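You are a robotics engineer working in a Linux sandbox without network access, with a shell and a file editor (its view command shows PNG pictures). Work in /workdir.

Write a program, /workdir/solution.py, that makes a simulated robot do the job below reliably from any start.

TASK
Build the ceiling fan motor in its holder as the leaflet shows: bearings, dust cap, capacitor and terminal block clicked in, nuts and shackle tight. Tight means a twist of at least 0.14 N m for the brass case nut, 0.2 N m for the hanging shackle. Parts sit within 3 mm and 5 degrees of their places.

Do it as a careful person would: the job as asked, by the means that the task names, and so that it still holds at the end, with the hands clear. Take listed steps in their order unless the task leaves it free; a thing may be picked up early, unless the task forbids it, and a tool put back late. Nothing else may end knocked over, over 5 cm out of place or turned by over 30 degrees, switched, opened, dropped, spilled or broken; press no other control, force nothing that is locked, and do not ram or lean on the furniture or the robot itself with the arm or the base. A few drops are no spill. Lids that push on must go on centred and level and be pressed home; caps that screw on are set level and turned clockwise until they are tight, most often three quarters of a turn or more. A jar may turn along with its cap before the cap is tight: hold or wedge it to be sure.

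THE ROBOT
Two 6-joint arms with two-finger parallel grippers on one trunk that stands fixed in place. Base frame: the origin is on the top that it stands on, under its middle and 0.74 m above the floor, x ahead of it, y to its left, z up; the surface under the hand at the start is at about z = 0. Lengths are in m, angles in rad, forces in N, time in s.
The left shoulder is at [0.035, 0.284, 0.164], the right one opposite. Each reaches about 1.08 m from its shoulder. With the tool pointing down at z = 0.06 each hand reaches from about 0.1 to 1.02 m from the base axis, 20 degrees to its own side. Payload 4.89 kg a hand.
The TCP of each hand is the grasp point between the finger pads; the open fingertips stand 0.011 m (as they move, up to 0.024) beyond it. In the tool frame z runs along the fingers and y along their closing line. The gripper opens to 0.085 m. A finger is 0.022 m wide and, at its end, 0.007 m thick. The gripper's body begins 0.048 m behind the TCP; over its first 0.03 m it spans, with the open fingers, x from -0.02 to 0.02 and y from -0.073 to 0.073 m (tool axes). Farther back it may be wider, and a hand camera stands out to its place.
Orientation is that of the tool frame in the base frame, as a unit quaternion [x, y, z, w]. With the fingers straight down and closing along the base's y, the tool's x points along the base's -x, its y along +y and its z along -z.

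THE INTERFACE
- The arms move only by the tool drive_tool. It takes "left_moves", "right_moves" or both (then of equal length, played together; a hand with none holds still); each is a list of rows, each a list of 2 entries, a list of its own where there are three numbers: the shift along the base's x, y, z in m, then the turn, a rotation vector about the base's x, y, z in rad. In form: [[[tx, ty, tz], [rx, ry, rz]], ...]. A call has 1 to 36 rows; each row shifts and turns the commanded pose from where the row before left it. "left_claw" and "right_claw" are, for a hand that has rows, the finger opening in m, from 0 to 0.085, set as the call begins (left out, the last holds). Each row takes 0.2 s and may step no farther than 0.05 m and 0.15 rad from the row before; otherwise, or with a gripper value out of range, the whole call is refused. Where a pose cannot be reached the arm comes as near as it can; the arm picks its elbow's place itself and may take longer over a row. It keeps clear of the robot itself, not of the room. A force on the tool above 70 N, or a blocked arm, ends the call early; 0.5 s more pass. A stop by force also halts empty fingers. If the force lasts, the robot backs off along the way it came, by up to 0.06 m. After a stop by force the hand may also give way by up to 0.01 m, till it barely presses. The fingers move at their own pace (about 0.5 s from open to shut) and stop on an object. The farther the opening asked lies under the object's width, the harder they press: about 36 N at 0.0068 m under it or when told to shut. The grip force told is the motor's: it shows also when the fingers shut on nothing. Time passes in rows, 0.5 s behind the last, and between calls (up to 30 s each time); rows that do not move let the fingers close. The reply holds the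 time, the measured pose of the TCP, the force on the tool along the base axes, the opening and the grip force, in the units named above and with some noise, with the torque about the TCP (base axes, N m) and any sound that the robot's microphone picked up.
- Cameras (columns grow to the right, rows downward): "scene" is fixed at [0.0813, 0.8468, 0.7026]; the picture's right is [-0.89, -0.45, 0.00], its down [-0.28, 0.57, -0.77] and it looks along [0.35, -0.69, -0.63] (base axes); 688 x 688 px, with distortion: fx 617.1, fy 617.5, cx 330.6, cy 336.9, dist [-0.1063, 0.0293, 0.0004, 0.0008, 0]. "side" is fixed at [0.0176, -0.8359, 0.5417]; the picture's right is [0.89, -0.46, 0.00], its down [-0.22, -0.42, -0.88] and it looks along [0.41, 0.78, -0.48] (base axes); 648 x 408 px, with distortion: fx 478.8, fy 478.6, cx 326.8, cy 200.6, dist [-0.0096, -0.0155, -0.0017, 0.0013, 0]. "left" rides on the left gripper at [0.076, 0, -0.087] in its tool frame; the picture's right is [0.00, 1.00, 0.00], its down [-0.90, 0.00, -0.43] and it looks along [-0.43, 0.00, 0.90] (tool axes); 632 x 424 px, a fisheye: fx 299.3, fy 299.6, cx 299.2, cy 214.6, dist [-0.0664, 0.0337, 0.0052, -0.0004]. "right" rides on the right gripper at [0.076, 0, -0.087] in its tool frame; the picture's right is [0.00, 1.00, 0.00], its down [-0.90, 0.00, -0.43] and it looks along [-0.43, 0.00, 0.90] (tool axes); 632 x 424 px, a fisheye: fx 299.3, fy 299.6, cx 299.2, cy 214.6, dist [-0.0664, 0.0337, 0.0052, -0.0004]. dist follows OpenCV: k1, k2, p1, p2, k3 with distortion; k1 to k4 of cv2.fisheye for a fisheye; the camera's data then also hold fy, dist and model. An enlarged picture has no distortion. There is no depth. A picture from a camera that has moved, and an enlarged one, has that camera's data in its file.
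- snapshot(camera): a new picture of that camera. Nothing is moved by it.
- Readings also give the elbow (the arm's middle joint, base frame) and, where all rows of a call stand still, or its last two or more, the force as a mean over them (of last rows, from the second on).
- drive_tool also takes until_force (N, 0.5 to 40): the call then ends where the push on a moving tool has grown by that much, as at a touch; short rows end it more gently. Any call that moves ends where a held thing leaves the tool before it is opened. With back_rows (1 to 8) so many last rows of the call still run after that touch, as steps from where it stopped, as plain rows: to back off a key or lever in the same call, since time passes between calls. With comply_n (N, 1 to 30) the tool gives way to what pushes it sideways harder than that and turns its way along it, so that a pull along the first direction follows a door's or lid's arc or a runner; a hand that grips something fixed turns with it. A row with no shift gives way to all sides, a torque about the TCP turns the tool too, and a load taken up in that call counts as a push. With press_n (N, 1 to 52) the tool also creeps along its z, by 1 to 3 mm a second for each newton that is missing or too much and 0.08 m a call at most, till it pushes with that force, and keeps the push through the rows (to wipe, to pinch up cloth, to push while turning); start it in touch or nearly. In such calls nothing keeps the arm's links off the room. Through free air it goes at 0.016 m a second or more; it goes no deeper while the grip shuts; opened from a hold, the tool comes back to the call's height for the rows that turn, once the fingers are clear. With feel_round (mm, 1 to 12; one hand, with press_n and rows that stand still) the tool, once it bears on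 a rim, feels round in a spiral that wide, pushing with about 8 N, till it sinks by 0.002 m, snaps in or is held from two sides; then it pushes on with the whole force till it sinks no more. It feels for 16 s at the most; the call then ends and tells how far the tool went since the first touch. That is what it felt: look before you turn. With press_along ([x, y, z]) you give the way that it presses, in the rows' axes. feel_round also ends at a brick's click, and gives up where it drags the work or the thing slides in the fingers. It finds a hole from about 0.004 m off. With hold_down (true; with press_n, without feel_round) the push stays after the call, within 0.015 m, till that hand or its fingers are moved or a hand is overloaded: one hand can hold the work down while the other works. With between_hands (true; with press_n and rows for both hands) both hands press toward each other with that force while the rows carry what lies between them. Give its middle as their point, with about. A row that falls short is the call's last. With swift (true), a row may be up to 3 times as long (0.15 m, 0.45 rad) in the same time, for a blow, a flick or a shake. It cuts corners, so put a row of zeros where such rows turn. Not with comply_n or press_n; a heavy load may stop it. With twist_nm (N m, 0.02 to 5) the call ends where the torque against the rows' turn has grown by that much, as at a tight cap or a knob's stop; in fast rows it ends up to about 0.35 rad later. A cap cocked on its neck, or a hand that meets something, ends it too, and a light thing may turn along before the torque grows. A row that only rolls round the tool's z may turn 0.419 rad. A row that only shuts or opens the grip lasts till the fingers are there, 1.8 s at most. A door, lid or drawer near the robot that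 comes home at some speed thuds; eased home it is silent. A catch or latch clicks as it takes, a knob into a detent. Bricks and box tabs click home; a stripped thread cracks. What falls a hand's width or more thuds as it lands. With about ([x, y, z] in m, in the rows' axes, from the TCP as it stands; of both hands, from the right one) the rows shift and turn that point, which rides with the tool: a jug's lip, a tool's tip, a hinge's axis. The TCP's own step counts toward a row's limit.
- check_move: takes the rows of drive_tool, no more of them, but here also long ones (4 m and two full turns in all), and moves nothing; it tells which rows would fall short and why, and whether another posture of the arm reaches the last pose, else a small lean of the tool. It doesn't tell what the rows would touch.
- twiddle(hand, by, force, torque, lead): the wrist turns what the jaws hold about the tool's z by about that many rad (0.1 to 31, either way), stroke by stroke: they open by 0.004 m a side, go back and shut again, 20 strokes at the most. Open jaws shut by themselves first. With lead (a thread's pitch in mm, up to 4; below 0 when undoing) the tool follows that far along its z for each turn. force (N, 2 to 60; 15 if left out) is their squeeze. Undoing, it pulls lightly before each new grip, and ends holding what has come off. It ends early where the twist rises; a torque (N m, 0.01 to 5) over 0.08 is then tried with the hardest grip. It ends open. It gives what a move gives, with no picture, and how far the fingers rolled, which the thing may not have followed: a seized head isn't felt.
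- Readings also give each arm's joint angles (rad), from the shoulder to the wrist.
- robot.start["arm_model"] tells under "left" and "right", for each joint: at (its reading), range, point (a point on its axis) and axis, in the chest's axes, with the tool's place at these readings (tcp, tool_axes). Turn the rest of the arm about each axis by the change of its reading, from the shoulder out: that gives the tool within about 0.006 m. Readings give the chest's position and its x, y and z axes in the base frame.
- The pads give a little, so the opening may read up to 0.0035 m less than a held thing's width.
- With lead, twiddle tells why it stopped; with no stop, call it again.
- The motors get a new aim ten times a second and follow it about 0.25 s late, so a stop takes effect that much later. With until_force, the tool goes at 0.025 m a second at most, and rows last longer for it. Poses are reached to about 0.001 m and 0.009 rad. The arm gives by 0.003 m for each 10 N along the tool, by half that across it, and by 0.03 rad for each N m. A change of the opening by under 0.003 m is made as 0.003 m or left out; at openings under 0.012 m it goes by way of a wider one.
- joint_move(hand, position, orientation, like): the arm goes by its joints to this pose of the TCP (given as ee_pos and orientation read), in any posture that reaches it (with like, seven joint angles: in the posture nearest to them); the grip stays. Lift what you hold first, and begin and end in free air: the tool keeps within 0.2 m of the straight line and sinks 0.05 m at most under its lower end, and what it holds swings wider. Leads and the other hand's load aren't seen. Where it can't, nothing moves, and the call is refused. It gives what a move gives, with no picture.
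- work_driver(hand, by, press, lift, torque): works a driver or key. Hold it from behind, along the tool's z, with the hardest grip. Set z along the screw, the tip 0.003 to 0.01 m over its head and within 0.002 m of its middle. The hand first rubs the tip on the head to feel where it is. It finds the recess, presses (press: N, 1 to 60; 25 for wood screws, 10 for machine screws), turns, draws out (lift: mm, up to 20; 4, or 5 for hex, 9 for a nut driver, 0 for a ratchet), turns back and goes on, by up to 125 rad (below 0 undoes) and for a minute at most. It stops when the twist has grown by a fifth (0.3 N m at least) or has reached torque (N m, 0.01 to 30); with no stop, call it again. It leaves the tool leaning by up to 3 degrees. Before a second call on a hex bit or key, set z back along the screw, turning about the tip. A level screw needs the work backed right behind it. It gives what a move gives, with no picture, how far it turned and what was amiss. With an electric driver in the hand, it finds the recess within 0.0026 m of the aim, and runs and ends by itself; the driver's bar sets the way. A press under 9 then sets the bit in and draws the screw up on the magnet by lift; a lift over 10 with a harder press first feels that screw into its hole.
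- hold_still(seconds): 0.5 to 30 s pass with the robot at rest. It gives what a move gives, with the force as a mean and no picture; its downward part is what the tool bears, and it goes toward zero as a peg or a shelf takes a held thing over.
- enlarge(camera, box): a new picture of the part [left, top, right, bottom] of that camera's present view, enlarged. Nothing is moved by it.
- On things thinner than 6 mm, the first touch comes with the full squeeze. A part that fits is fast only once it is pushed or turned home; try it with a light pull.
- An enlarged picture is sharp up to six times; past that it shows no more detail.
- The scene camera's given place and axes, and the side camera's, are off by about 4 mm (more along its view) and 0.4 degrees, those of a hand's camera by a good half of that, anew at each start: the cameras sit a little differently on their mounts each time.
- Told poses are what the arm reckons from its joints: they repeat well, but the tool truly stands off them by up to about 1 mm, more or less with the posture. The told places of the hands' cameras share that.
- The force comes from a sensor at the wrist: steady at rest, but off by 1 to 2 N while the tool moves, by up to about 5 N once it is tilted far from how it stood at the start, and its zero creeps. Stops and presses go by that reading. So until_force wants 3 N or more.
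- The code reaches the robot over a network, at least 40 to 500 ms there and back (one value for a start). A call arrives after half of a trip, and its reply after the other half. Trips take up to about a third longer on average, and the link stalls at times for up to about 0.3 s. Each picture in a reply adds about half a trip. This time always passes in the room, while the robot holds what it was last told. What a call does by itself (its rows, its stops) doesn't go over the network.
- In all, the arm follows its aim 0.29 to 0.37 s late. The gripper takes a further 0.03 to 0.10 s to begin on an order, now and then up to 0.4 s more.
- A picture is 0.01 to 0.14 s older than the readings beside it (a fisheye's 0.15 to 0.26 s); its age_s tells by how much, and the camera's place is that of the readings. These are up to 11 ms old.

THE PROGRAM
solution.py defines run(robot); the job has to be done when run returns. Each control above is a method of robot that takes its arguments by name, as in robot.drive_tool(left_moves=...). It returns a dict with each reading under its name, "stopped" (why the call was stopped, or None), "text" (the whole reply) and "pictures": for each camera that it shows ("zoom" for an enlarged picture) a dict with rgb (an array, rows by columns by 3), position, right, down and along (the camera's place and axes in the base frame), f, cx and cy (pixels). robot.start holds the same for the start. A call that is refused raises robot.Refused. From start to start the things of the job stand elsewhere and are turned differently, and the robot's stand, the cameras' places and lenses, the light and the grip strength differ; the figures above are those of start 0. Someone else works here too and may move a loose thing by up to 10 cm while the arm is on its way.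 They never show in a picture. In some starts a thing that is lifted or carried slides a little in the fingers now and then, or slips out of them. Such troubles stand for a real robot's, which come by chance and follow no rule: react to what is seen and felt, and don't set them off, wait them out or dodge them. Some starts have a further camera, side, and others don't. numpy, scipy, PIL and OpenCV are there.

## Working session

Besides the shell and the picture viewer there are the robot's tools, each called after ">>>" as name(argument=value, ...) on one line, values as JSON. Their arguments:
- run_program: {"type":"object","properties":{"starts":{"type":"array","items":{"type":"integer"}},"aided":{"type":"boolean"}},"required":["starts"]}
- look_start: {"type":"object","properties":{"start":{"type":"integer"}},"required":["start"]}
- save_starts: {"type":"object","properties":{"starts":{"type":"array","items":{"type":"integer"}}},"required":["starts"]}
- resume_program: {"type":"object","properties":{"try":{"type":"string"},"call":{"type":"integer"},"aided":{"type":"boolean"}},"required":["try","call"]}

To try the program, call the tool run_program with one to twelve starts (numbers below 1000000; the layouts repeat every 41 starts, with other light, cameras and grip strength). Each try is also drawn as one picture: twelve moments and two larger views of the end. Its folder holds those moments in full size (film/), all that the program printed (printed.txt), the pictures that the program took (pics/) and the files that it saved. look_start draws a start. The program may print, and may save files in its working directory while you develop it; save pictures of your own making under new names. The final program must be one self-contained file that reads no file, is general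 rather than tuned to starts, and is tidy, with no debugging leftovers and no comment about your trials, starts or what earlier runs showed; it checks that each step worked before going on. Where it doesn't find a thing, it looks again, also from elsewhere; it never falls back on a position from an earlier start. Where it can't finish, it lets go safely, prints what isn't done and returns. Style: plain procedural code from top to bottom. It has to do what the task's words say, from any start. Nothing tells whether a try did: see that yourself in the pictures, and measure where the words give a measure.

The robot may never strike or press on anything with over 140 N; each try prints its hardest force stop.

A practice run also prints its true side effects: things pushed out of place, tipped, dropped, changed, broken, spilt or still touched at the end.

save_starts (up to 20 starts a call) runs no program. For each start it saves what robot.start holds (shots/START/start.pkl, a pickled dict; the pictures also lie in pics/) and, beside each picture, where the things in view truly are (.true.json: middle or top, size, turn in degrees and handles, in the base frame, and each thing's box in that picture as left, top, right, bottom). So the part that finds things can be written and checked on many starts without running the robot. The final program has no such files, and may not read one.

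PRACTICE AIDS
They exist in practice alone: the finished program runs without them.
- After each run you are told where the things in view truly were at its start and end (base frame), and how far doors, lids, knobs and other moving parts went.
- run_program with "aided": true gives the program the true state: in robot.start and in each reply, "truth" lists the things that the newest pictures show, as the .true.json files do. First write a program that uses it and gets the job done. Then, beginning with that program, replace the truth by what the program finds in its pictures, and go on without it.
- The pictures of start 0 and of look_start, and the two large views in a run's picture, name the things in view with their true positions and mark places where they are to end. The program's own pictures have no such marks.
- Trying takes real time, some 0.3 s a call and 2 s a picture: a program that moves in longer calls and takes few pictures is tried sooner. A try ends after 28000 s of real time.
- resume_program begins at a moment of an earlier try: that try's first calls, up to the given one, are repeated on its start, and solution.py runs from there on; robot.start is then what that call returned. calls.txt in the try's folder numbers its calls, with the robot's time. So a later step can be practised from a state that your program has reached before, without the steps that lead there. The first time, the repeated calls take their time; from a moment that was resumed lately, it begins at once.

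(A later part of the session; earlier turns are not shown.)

View /workdir/runs/058_start74/film.png

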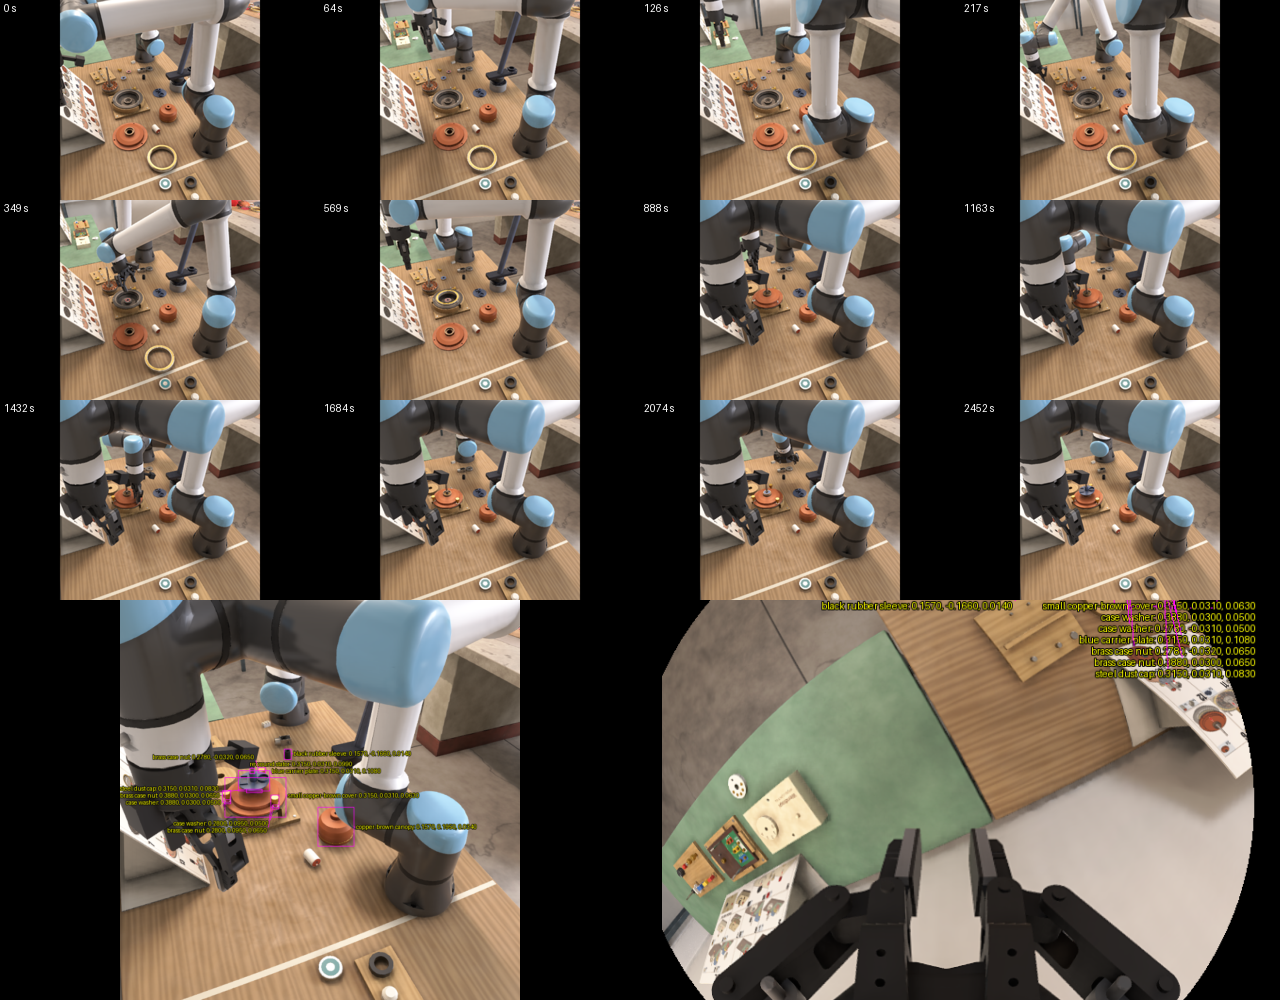

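```bash
cd /workdir && wc -l src/*.py && cat src/10_arm.py src/40_move.py
```

```text
   190 src/10_arm.py
   158 src/20_shapes.py
   228 src/30_sight.py
   218 src/35_find.py
   382 src/40_move.py
   379 src/50_look.py
   244 src/60_grip.py
   208 src/70_handle.py
   428 src/80_fit.py
   231 src/90_job.py
  2666 total
from itertools import product

import cv2
import numpy as np
from scipy.ndimage import map_coordinates, maximum_filter
from scipy.spatial import cKDTree
from scipy.spatial.transform import Rotation

MM = 0.001
UP = np.array([0., 0., 1.])
HANDS = ('right', 'left')
OTHER = {'left': 'right', 'right': 'left'}
MIRROR = {'left': np.array([1., -1., 1.]), 'right': np.ones(3)}
SHOULDER = np.array([0.06, -0.42, 0.164])
JOINT_LOW = np.array([-2.9, -1.6, 0.2, -1.1, 0.45, -2.95])
JOINT_HIGH = np.array([2.9, 1.9, 2.8, 4.7, 2.7, 2.95])
CAMERA_AT = np.array([0.0757, 0., -0.087])
CAMERA_AXES = Rotation.from_euler('zy', [90, -25.5], degrees=True).as_matrix()
STILL = [[0, 0, 0], [0, 0, 0]]

W = {}


class Trouble(Exception):
    """A step did not work."""


class Missing(Trouble):
    """A part is not where it was thought to be."""


class Lost(Exception):
    """The job cannot be finished."""


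# ---------------------------------------------------------------- geometry

def rot(v):
    return cv2.Rodrigues(np.asarray(v, float))[0]


def rotvec(R):
    return Rotation.from_matrix(R).as_rotvec()


def norm(v):
    return np.linalg.norm(v, axis=-1)


def unit(v):
    v = np.asarray(v, float)
    return v / (norm(v)[..., None] + 1e-12)


def cross(a, b):
    return np.array([a[1] * b[2] - a[2] * b[1], a[2] * b[0] - a[0] * b[2], a[0] * b[1] - a[1] * b[0]])


def level(angle):
    return np.array([np.cos(angle), np.sin(angle), 0.])


def frame(p=(0, 0, 0), R=None):
    T = np.eye(4)
    T[:3, 3] = p
    if R is not None:
        T[:3, :3] = R
    return T


def inverse(T):
    return frame(-T[:3, :3].T @ T[:3, 3], T[:3, :3].T)


def moved(T, points):
    return points @ T[:3, :3].T + T[:3, 3]


def shifted(T, d):
    return frame(T[:3, 3] + d, T[:3, :3])


def turned(T, v, about=None):
    about = T[:3, 3] if about is None else about
    return frame(about + rot(v) @ (T[:3, 3] - about), rot(v) @ T[:3, :3])


def swing(a, b):
    """The shortest turn that takes direction a to direction b, as a rotation vector."""
    n = cross(a, b)
    return (unit(n) if norm(n) > 1e-9 else np.array([1., 0, 0])) * np.arctan2(norm(n), a @ b)


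def heading(v):
    return np.arctan2(v[1], v[0])


def tilt_of(T):
    return np.arccos(np.clip(T[2, 2], -1, 1))


def downward(yaw, lean=0.):
    """Tool axes with the fingers down, leaning towards yaw. At a positive lean the camera is on the upper side."""
    return rot([0, 0, yaw]) @ rot([0, np.pi - lean, 0]) @ rot([0, 0, np.pi])


# ---------------------------------------------------------------- the arms' shape

def joints_for(hand, T):
    """The joint angles for a pose of the tool; None if it is out of reach."""
    m = MIRROR[hand]
    z, x = T[:3, 2] * m, T[:3, 0] * m
    w = T[:3, 3] * m - 0.242 * z - SHOULDER
    r = np.hypot(w[0], w[1])
    if r < 0.15:
        return None
    q1 = heading(w) - np.arcsin(0.134 / r)
    ahead, side = level(q1), level(q1 + np.pi / 2)
    u = unit(cross(z, side))
    a, b = (w - 0.1 * u) @ ahead, (w - 0.1 * u)[2]
    c = (a * a + b * b - 0.425 ** 2 - 0.392 ** 2) / (2 * 0.425 * 0.392)
    if abs(c) > 1:
        return None
    q3 = np.arccos(c)
    q2 = np.arctan2(a, b) - np.arctan2(0.392 * np.sin(q3), 0.425 + 0.392 * c)
    q = np.array([q1, q2, q3, q2 + q3 + np.arctan2(u[2], u @ ahead), np.arccos(z @ side),
                  np.arctan2(x @ cross(u, z), -x @ u)])
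    return q if np.all(q > JOINT_LOW) and np.all(q < JOINT_HIGH) else None


def arm_at(hand, q):
    """The tool's frame, and balls (x, y, z, radius) that fill the arm: 28 for its links, then 12 for its wrist."""
    ahead, side = level(q[0]), level(q[0] + np.pi / 2)
    elbow = SHOULDER + 0.425 * (ahead * np.sin(q[1]) + UP * np.cos(q[1]))
    wrist = elbow + 0.392 * (ahead * np.sin(q[1] + q[2]) + UP * np.cos(q[1] + q[2]))
    u = ahead * np.cos(q[3] - q[1] - q[2]) + UP * np.sin(q[3] - q[1] - q[2])
    z = side * np.cos(q[4]) + cross(side, u) * np.sin(q[4])
    x = cross(u, z) * np.sin(q[5]) - u * np.cos(q[5])
    w = wrist + 0.134 * side + 0.1 * u
    links = [(SHOULDER - 0.14 * UP, SHOULDER + 0.01 * UP, (0.064, 0.072, 0.072, 0.072), 4),
             (SHOULDER + 0.06 * side, SHOULDER + 0.16 * side, 0.066, 4),
             (0.9 * SHOULDER + 0.1 * elbow + 0.138 * side, elbow + 0.138 * side, 0.058, 9),
             (elbow + 0.01 * side, elbow + 0.16 * side, 0.064, 3),
             (0.9 * elbow + 0.1 * wrist, 0.15 * elbow + 0.85 * wrist, 0.046, 8),
             (wrist - 0.02 * side, wrist + 0.09 * side, 0.047, 4),
             (w - 0.125 * u, w - 0.04 * u, 0.047, 3),
             (w - 0.025 * z, w + 0.09 * z, 0.045, 5)]
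    m = MIRROR[hand]
    balls = np.vstack([np.c_[np.linspace(a, b, n) * m, np.full(n, r)] for a, b, r, n in links])
    return frame((w + 0.242 * z) * m, np.c_[x * m, cross(z * m, x * m), z * m]), balls


def finger_reach(width):
    """How far the fingertips stand beyond the TCP at this opening."""
    return 0.0243 - 0.05715 + np.sqrt(0.05715 ** 2 - ((width - 0.012) / 2) ** 2)


def hand_boxes(width, shut=None):
    """Low and high corners of boxes that fill the hand while it shuts from width to shut. The pads come first."""
    shut = width if shut is None else shut
    tip, root = finger_reach(shut) / MM, finger_reach(width) / MM - 37.5
    a, b = shut / 2 / MM, width / 2 / MM
    finger = [(-11, a, root, 11, b + 7, tip), (-8, a + 7, root, 8, b + 14, tip - 6),
              (-14, a + 1, root - 22, 14, b + 36, root + 4)]
    boxes = [box for x0, y0, z0, x1, y1, z1 in finger
             for box in ((x0, y0, z0, x1, y1, z1), (x0, -y1, z0, x1, -y0, z1))]
    span = 67 + b / 5
    boxes += [(-21, -span, -100, 21, span, -46), (-21, a - 8, -50, 21, b + 20, root - 8),
              (-21, -b - 20, -50, 21, 8 - a, root - 8), (-40, -32, -160, 40, 32, -98), (-26, -41, -160, 26, 41, -98),
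              (-58, -22, -122, -30, 22, -80), (62, -17, -116, 101, 17, -79), (38, -8, -128, 75, 8, -100)]
    return np.array(boxes).reshape(-1, 2, 3) * MM


def box_gaps(boxes, points):
    """Distance of every point from every box."""
    middle, half = np.float32([boxes.mean(1), (boxes[:, 1] - boxes[:, 0]) / 2])[..., None]
    squares = 0
    for i, along in enumerate(np.ascontiguousarray(points.T, np.float32)):
        squares = squares + np.maximum(abs(along - middle[:, i]) - half[:, i], 0) ** 2
    return np.sqrt(squares)


def ball_gap(a, b):
    return (norm(a[:, None, :3] - b[:, :3]) - a[:, None, 3] - b[:, 3]).min()


def own_gap(T, balls, boxes):
    """How near the hand and wrist come to their own arm."""
    hand = box_gaps(boxes, moved(inverse(T), balls[:28, :3])) - balls[:28, 3]
    return min(hand.min(), ball_gap(balls[32:], balls[:17]))


# ---------------------------------------------------------------- keeping clear of things

NEUTRAL = np.array([0.25, -0.05, 1.62, 1.57, 1.571, 0.25])
PARKS = [np.array([q1, -0.2, 1.7, 1.5, 1.571, 0.]) for q1 in (-0.5, -1.5, 0.)]
TRUNK = np.array([(0, 0, z, 0.052) for z in np.arange(0, 0.2, 0.03)] + [(-0.02, 0, z, 0.04) for z in np.arange(0.2, 0.7, 0.05)])
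CORNERS = np.array([(i, j, k) for i in (0, 1) for j in (0, 1) for k in (0, 1)])


def box_corners(boxes):
    return boxes[:, CORNERS, [0, 1, 2]]


def surroundings():
    """Points on the leaflet, over the neighbour's things and round the arms' feet."""
    slope = [(LEAFLET_FOOT + s * (LEAFLET_TOP[0] - LEAFLET_FOOT), s * LEAFLET_TOP[1]) for s in np.linspace(0, 1, 32)]
    points = [(x, y, z) for x, z in slope for y in np.linspace(-LEAFLET_HALF, LEAFLET_HALF, 44)]
    points += [(x, y, z) for x0, z in slope[::2] for x in np.arange(x0, WALL, 0.02) for y in (-LEAFLET_HALF, LEAFLET_HALF)]
    points += [(x, BENCH_SIDES[1] + y, z) for x in np.arange(-0.12, WALL, 0.015)
               for y, z in ((0.02, 0.015), (0.035, 0.03), (0.055, 0.04), (0.08, 0.05), (0.11, 0.06), (0.15, 0.06))]
    feet = [(SHOULDER + 0.072 * level(angle) - 0.15 * UP) * MIRROR[hand] for hand in HANDS for angle in np.arange(0, 6.3, 0.2)]
    return np.vstack([np.array(points) + W['case']['T'][:3, 3], feet])


def arm_balls(hand, q):
    T, balls = arm_at(hand, q)
    fist = [(0, 0, -0.13, 0.06), (0.075, 0, -0.1, 0.04), (0, 0.035, -0.06, 0.05), (0, -0.035, -0.06, 0.05), (0, 0, -0.01, 0.06)]
    return np.vstack([balls, np.c_[moved(T, np.array(fist)[:, :3]), np.array(fist)[:, 3]]])


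def scene(hand, without=(), park=None):
    """What the hand has to keep clear of, with the other arm where it is or at a parking place."""
    other = OTHER[hand]
    clouds = [cloud_of(thing) for thing in W['things'] if not any(thing is gone for gone in (*without, *W['held'].values()))]
    points = np.vstack(clouds + [W['surroundings']])
    return dict(points=np.ascontiguousarray(points.T, np.float32), tree=cKDTree(points, balanced_tree=False),
                balls=np.vstack([arm_balls(other, joints_of(other) if park is None else PARKS[park]), TRUNK]))


def hand_gap(T, boxes, points, most):
    """The room, up to most, between the hand and the points (3 rows). All but the pads need 2 mm more."""
    back = inverse(T).astype(np.float32)
    local = back[:3, :3] @ points + back[:3, 3:]
    x, y, z = local
    near = (abs(y) < boxes[:, 1, 1].max() + most) & (z < 0.025 + most) & (z > -0.16 - most)
    near &= (abs(x) < 0.021 + most) | ((z < most - 0.079) & (abs(x - 0.0215) < 0.08 + most))
    gaps = box_gaps(boxes, local[:, near].T).min(1, initial=most + 0.002)
    return min(gaps[:2].min(), gaps[2:].min() - 0.002)


def arm_room(hand, T, boxes, around, q=None):
    """The room that the arm has to spare at this pose against itself, the other arm and the wall; None if it has none."""
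    q = joints_for(hand, T) if q is None else q
    if q is None:
        return None
    balls = arm_at(hand, q)[1]
    others = around['balls']
    fist = (box_gaps(boxes, moved(inverse(T), others[:, :3])) - others[:, 3]).min()
    ahead = moved(T, box_corners(boxes))[..., 0]
    reach = max((balls[:, 0] + balls[:, 3]).max() + 0.01, ahead[4:].max() + 0.006, ahead[:4].max())
    room = min(own_gap(T, balls, boxes) - 0.022, min(fist, ball_gap(balls[4:], others)) - 0.025, W['wall'] - reach,
               (balls[20:, 2] - balls[20:, 3]).min() - 0.015,
               (around['tree'].query(balls[20:, :3], distance_upper_bound=0.1)[0] - balls[20:, 3]).min() - 0.01)
    return room if room >= 0 else None


def room_at(T, boxes, around, load=None, most=0.025):
    """The room, up to most, between the things and the hand with its load (points in the tool's frame)."""
    heights = moved(T, box_corners(boxes))[..., 2].min(1)
    room = min(hand_gap(T, boxes, around['points'], most), heights[2:].min() + 0.003, heights[:2].min() + 0.01)
    if load is not None:
        points = moved(T, load)
        room = min(room, around['tree'].query(points, distance_upper_bound=most)[0].min(), points[:, 2].min())
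    return room


# ---------------------------------------------------------------- moving

def call(name, **arguments):
    try:
        reply = getattr(W['robot'], name)(**arguments)
    except W['robot'].Refused as refusal:
        raise Trouble(f'{name} was refused: {refusal}')
    if 'left_ee_pos' in reply:
        W['reading'], W['pictured'] = reply, {}
        W['heard'] = W['heard'] or 'snap' in reply['text'] or 'click' in reply['text']
    return reply


def tool(hand):
    """The tool's pose: from its camera's place if a picture has just been taken, which is the steadier, else as read."""
    reading = W['reading']
    read = frame(reading[hand + '_ee_pos'] + np.mean(W['misread'][hand], 0),
                 Rotation.from_quat(reading[hand + '_orientation']).as_matrix())
    return shifted(W['pictured'].get(hand, read), W['offset'][hand])


def joints_of(hand):
    q = np.array(W['reading'][hand + '_joint angles'])
    return np.delete(q, 2)


def opening(hand):
    return W['reading'][hand + '_width']


def grip_force(hand):
    return W['reading'][hand + '_grasp_force']


def force_on(hand):
    return np.array(W['reading'][hand + '_ft_force'])


def apart(A, B):
    """The distance and the angle between two poses."""
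    return norm(B[:3, 3] - A[:3, 3]), norm(rotvec(B[:3, :3] @ A[:3, :3].T))


def straight(A, B, step=0.03):
    turn = rotvec(B[:3, :3] @ A[:3, :3].T)
    count = int(max(norm(B[:3, 3] - A[:3, 3]) / step, norm(turn) / min(0.12, 12 * step))) + 1
    return [shifted(turned(A, s * turn), s * (B[:3, 3] - A[:3, 3])) for s in np.arange(1, count + 1) / count]


def rows_for(poses):
    return [[(B[:3, 3] - A[:3, 3]).tolist(), rotvec(B[:3, :3] @ A[:3, :3].T).tolist()] for A, B in zip(poses, poses[1:])]


def drive(hand, poses, claw=None, wait=0, **options):
    """Drives the tool through the poses and then waits some rows. Tells why it stopped short, if it did."""
    poses = [W['aim'][hand], *poses]
    rows = rows_for(poses) + [STILL] * wait
    if claw is not None:
        options[hand + '_claw'] = float(np.clip(claw, 0, 0.085))
    for first in range(0, len(rows), 36):
        stopped = call('drive_tool', **{hand + '_moves': rows[first:first + 36]}, **options)['stopped']
        if stopped or apart(tool(hand), poses[:first + 37][-1])[0] > 0.01:
            break
    W['aim'][hand] = poses[-1]
    off, askew = apart(W['aim'][hand], tool(hand))
    if stopped and 'left the tool' in stopped and hand in W['held']:
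        W['held'][hand]['slipped'] = True
    if stopped or 'press_n' in options or (off > 0.004 or askew > 0.04):
        W['aim'][hand] = tool(hand)
    return stopped


def glide(hand, T, step=0.02, **options):
    """Drives the tool straight to the pose. Empty fingers that spring back after a press do not stop it."""
    stopped = drive(hand, straight(W['aim'][hand], T, step), **options)
    if stopped and 'left the tool' in stopped and hand not in W['held']:
        stopped = drive(hand, straight(W['aim'][hand], T, step), **options)
    return stopped


def settle(hand, T, step=0.01):
    """Corrects the tool's pose in free air if it is read clearly off."""
    if apart(tool(hand), T)[0] > 0.0008:
        W['aim'][hand] = tool(hand)
        glide(hand, T, step, wait=1)


def by_joints(hand, stops):
    """Poses through the stops with all joints turning evenly; None if out of reach."""
    poses = []
    for A, B in zip(stops, stops[1:]):
        a, b = joints_for(hand, A), joints_for(hand, B)
        if a is None or b is None:
            return None
        count = int(max(np.abs(b - a).max() / 0.1, *(np.array(apart(A, B)) / (0.03, 0.1)))) + 1
        corners = [A] + [arm_at(hand, a + (b - a) * s)[0] for s in np.arange(1, count) / count] + [B]
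        poses += [T for C, D in zip(corners, corners[1:]) for T in straight(C, D, 0.042)]
    return poses


def load_of(hand):
    thing = W['held'].get(hand)
    return thing and moved(thing['grip'], thinned(form_of(thing)['cloud'], 200))


def wander(hand, A, B, free):
    """Poses from A to B, found by growing trees of postures from both ends till they meet; None if they do not."""
    def extend(tree, goal):
        way = tree[np.argmin(norm(np.array([way[-1] for way in tree]) - goal))]
        for q in np.linspace(way[-1], goal, int(np.abs(goal - way[-1]).max() / 0.04) + 2)[1:]:
            if not free(arm_at(hand, q)[0]):
                break
            way = way + [q]
            tree.append(way)
        return way

    ends, random = [joints_for(hand, T) for T in (A, B)], np.random.default_rng(0)
    trees = [[[q]] for q in ends]
    for turn in range(1000):
        near = random.choice([NEUTRAL, trees[turn % 2][random.integers(len(trees[turn % 2]))][-1]])
        way = extend(trees[turn % 2], near + random.normal(0, random.choice([0.15, 0.5]), 6))
        back = extend(trees[1 - turn % 2], way[-1])
        if np.allclose(way[-1], back[-1]):
            postures = (way + back[-2::-1])[::-1 if turn % 2 else 1]
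            return by_joints(hand, [A] + [arm_at(hand, q)[0] for q in postures[1:-1]] + [B])
    return None


def ease_off(hand, A, boxes, around, load):
    """A short way from the present pose A to one where the arm has room again; empty if there is none."""
    q, least = joints_of(hand), min(0.01, room_at(A, boxes, around, load) - 0.001)
    for share, height, goal in product((0.02, 0.05, 0.1, 0.2, 0.3, 0.4), (0, 0.05), (NEUTRAL, *PARKS)):
        above, T = shifted(A, height * UP), shifted(arm_at(hand, q + share * (goal - q))[0], height * UP)
        poses = straight(A, above, 0.01) + straight(above, T, 0.01)
        if arm_room(hand, T, boxes, around) and all(room_at(P, boxes, around, load) >= least for P in poses):
            return poses
    return []


def route(hand, A, B, boxes, around, load=None):
    """A clear way from the present pose A to B, over the top of things where need be, or None."""
    def clear(poses, least):
        fine = [T for C, D in zip(poses, poses[1:]) for T in straight(C, D, 0.022)]
        return all(arm_room(hand, T, boxes, around) is not None and room_at(T, boxes, around, load) >= least
                   for T in fine[::-1] if not np.allclose(T, B))

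    def free(T):
        ways = np.array([norm((T - end)[:3, 3]) for end in (A, B)])
        return (T[2, 2] < -0.3 and (arm_room(hand, T, boxes, around) or 0) > min(0.006, *(0.04 * ways))
                and room_at(T, boxes, around, load) >= min(0.02, *(ends + 0.2 * ways)))

    def raised(T, z):
        return shifted(T, max(0., z - T[2, 3]) * UP)

    if joints_for(hand, B) is None:
        return None
    if arm_room(hand, A, boxes, around) is None:
        first = ease_off(hand, A, boxes, around, load)
        rest = first and route(hand, first[-1], B, boxes, around, load)
        return first + rest if rest else None
    ends = [room_at(T, boxes, around, load) - 0.002 for T in (A, B)]
    roll = joints_of(hand)[5]
    middles = [arm_at(hand, np.r_[q1, NEUTRAL[1:5], turn])[0] for turn in (roll, 0) for q1 in (NEUTRAL[0], -0.3, 0.8)]
    for middle in [None] + middles:
        for height in (0, 0.1, 0.16, 0.22, 0.28, 0.34):
            stops = [raised(A, height)] + [middle] * (middle is not None) + [raised(B, height)]
            across = by_joints(hand, stops)
            if across is None:
                continue
            least = min(0.018, *ends) if apart(A, B)[0] < 0.12 and height == 0 else 0.018
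            if clear(stops[:1] + across, least) and clear([A, stops[0]], min(0.01, ends[0])) and clear([B, stops[-1]], min(0.01, ends[1])):
                return straight(A, stops[0]) * int(height > A[2, 3]) + across + straight(stops[-1], B) * int(height > B[2, 3])
    return wander(hand, A, B, free) if arm_room(hand, B, boxes, around) is not None else None


def travel(hand, T, claw=None, wait=1):
    """Takes the hand, with what it holds, through free air to the pose. It sets its fingers as soon as there is room to."""
    start, around, load = W['aim'][hand], scene(hand), load_of(hand)
    widths = [opening(hand)] + [claw] * (claw is not None)
    swept, final = hand_boxes(max(widths), min(widths)), hand_boxes(widths[-1])
    poses = route(hand, start, T, final if room_at(start, swept, around) > 0.003 else swept, around, load)
    if poses is None or room_at(T, final, around, load) < -0.001:
        raise Trouble(f'no clear way for the {hand} hand')
    W['parked'][hand], stopped = None, None
    if np.ptp(widths) > 0.005:
        poses = [start] + poses
        first = next((i for i, P in enumerate(poses) if room_at(P, swept, around) > 0.003), 0)
        stopped = first and drive(hand, poses[1:first + 1])
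        poses = poses[first:first + 1] * 2 + poses[first:]
    stopped = stopped or drive(hand, poses, claw, wait)
    if stopped or apart(tool(hand), T)[0] > 0.004:
        raise Trouble(f'the {hand} hand stopped on its way: {stopped}')


def first_free(hand, poses):
    """Takes the open hand to the first of the poses that it can get to. Tells whether there was one."""
    boxes, around = hand_boxes(0.085), scene(hand)
    for T in poses:
        if (arm_room(hand, T, boxes, around) or 0) > 0.005 and room_at(T, boxes, around) > 0.02 and route(hand, W['aim'][hand], T, boxes, around):
            travel(hand, T, claw=0.085)
            return True
    return False


def make_way(hand, park):
    """Parks the other arm, so that this one can work."""
    other = OTHER[hand]
    if W['parked'][other] != park:
        if W['parked'][hand] is None and not W['held'].get(hand):
            travel(hand, arm_at(hand, PARKS[0])[0], wait=0)
            W['parked'][hand] = 0
        travel(other, arm_at(other, PARKS[park])[0], wait=0)
        W['parked'][other] = park


# ---------------------------------------------------------------- the hands' cameras

def camera_frame(picture):
    return frame(picture['position'], Rotation.from_matrix(np.c_[picture['right'], picture['down'], picture['along']]).as_matrix())


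def note_camera(hand, picture):
    """Learns from a picture's data where the tool stands, and how far off its readings are."""
    W['pictured'][hand] = camera_frame(picture) @ inverse(frame(CAMERA_AT, CAMERA_AXES))
    W['misread'][hand].append(W['pictured'][hand][:3, 3] - W['reading'][hand + '_ee_pos'])
    aim, T = W['aim'].get(hand, tool(hand)), tool(hand)
    W['aim'][hand] = shifted(turned(aim, 0.4 * rotvec(T[:3, :3] @ aim[:3, :3].T)), 0.4 * (T - aim)[:3, 3])


def place_camera(pic):
    """Sets where the picture was taken from, with the camera's mount as it is known now."""
    T = shifted(pic['told'] @ W['mount'][pic['hand']], W['offset'][pic['hand']])
    pic.update(eye=T[:3, 3], axes=T[:3, :3].T)


def hand_faces(hand):
    boxes = hand_boxes(opening(hand))[:9]
    faces = [brick(*(box.T.ravel() / MM), 'any')[0] for box in boxes]
    quads = [np.stack([g, np.roll(g, -1, 1), np.roll(g, (-1, -1), (0, 1)), np.roll(g, -1, 0)], 2)[:3] for g in faces]
    return moved(tool(hand), np.reshape(quads, (-1, 4, 3)))


def photo(hand, point, size):
    """An enlarged picture of what lies within size of the point."""
    lens = W['lens'][hand]
    v = moved(inverse(tool(hand) @ frame(CAMERA_AT, CAMERA_AXES) @ W['mount'][hand]), np.asarray(point))
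    angle = np.arctan2(norm(v[:2]), v[2])
    uv = unit(v[:2]) * lens['f'] * angle * np.polyval([*lens['dist'][::-1], 1], angle ** 2) + (lens['cx'], lens['cy'])
    half = int(np.clip(lens['f'] * np.arctan2(size, norm(v)), 50, 170))
    u, v = np.clip(uv.round(), half, np.array(lens['rgb'].shape[1::-1]) - half).astype(int).tolist()
    picture = call('enlarge', camera=hand, box=[u - half, v - half, u + half, v + half])['pictures']['zoom']
    note_camera(hand, picture)
    W['taken'] += 1
    pic = dict(rgb=np.ascontiguousarray(picture['rgb']), told=camera_frame(picture), f=float(picture['f']), hand=hand,
               centre=np.array([picture['cx'], picture['cy']], float), screens=[hand_faces(hand)], number=W['taken'])
    place_camera(pic)
    return pic


def view_pose(R, point, distance, slant):
    """The pose with axes R from which the camera sees the point at that angle from the fingers' direction."""
    return frame(point - R @ (CAMERA_AT + distance * np.array([-np.sin(slant), 0, np.cos(slant)])), R)


def set_mount(hand, mount, pics):
    W['mount'][hand] = mount
    for pic in pics:
        place_camera(pic)


def fit_mount(hand, mount, pics):
    """Fits how the camera sits on its mount, from a first guess on, to pictures of the case: (match, mount, case)."""
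    form, case = W['shapes']['case'], W['case']['T']
    prior = np.diag(np.array([8 * MM, 8 * MM, 0.2 * MM, 0.001, 0.001, 0.02] + [3 * MM] * 3 + [0.006] * 3) ** -2.)
    drift = np.r_[np.zeros(6), mount[:3, 3], np.zeros(3)]
    set_mount(hand, mount, pics)
    for reach in (None, 1.5, 1., 0.7, 0.5, 0.35, 0.25, 0.25):
        rows, middle = [], moved(case, form['middle'])
        for pic in pics:
            if reach is None:
                shift = search(form, [case], [pic], 0.015)[0][1][:3, 3] - case[:3, 3]
                way = unit(np.cross(middle - pic['eye'], pic['axes'][:2]))
                points, offset, weight = np.array([middle] * 2), way @ shift, np.full(2, 0.02)
            else:
                points, way, offset, weight = edge_offsets(form, case, pic, reach * MM)
            rows.append(np.c_[way, np.cross(points - middle, way), -way @ pic['axes'].T,
                              -np.cross(points - pic['eye'], way) @ pic['axes'].T, offset, weight])
        rows, free = np.vstack(rows), np.arange(12) if reach else [0, 1, 6, 7]
        step = np.zeros(12)
        step[free] = robust_step(rows[:, free], rows[:, 12], rows[:, 13], (reach or 8) * MM, prior[free][:, free], drift[free])
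        drift += step
        case = shifted(turned(case, step[3:6], middle), step[:3])
        set_mount(hand, W['mount'][hand] @ frame(step[6:9], rot(step[9:])), pics)
    return match(form, case, pics, alone=False), W['mount'][hand], case


def measure_mount(hand, pics):
    """Finds how the camera sits on its mount, trying several depths along its view. Gives the pose of the case."""
    fits = [fit_mount(hand, frame(depth * MM * UP), pics) for depth in (-9, -6, -3, 0, 3, 6, 9)]
    score, mount, case = max(fits, key=lambda item: item[0])
    log('mount', hand, [round(item[0], 2) for item in fits], mm(mount[:3, 3]), deg(rotvec(mount[:3, :3])))
    if score < 0.55:
        raise Trouble(f'the {hand} camera does not make out the case')
    set_mount(hand, mount, pics)
    return case
```

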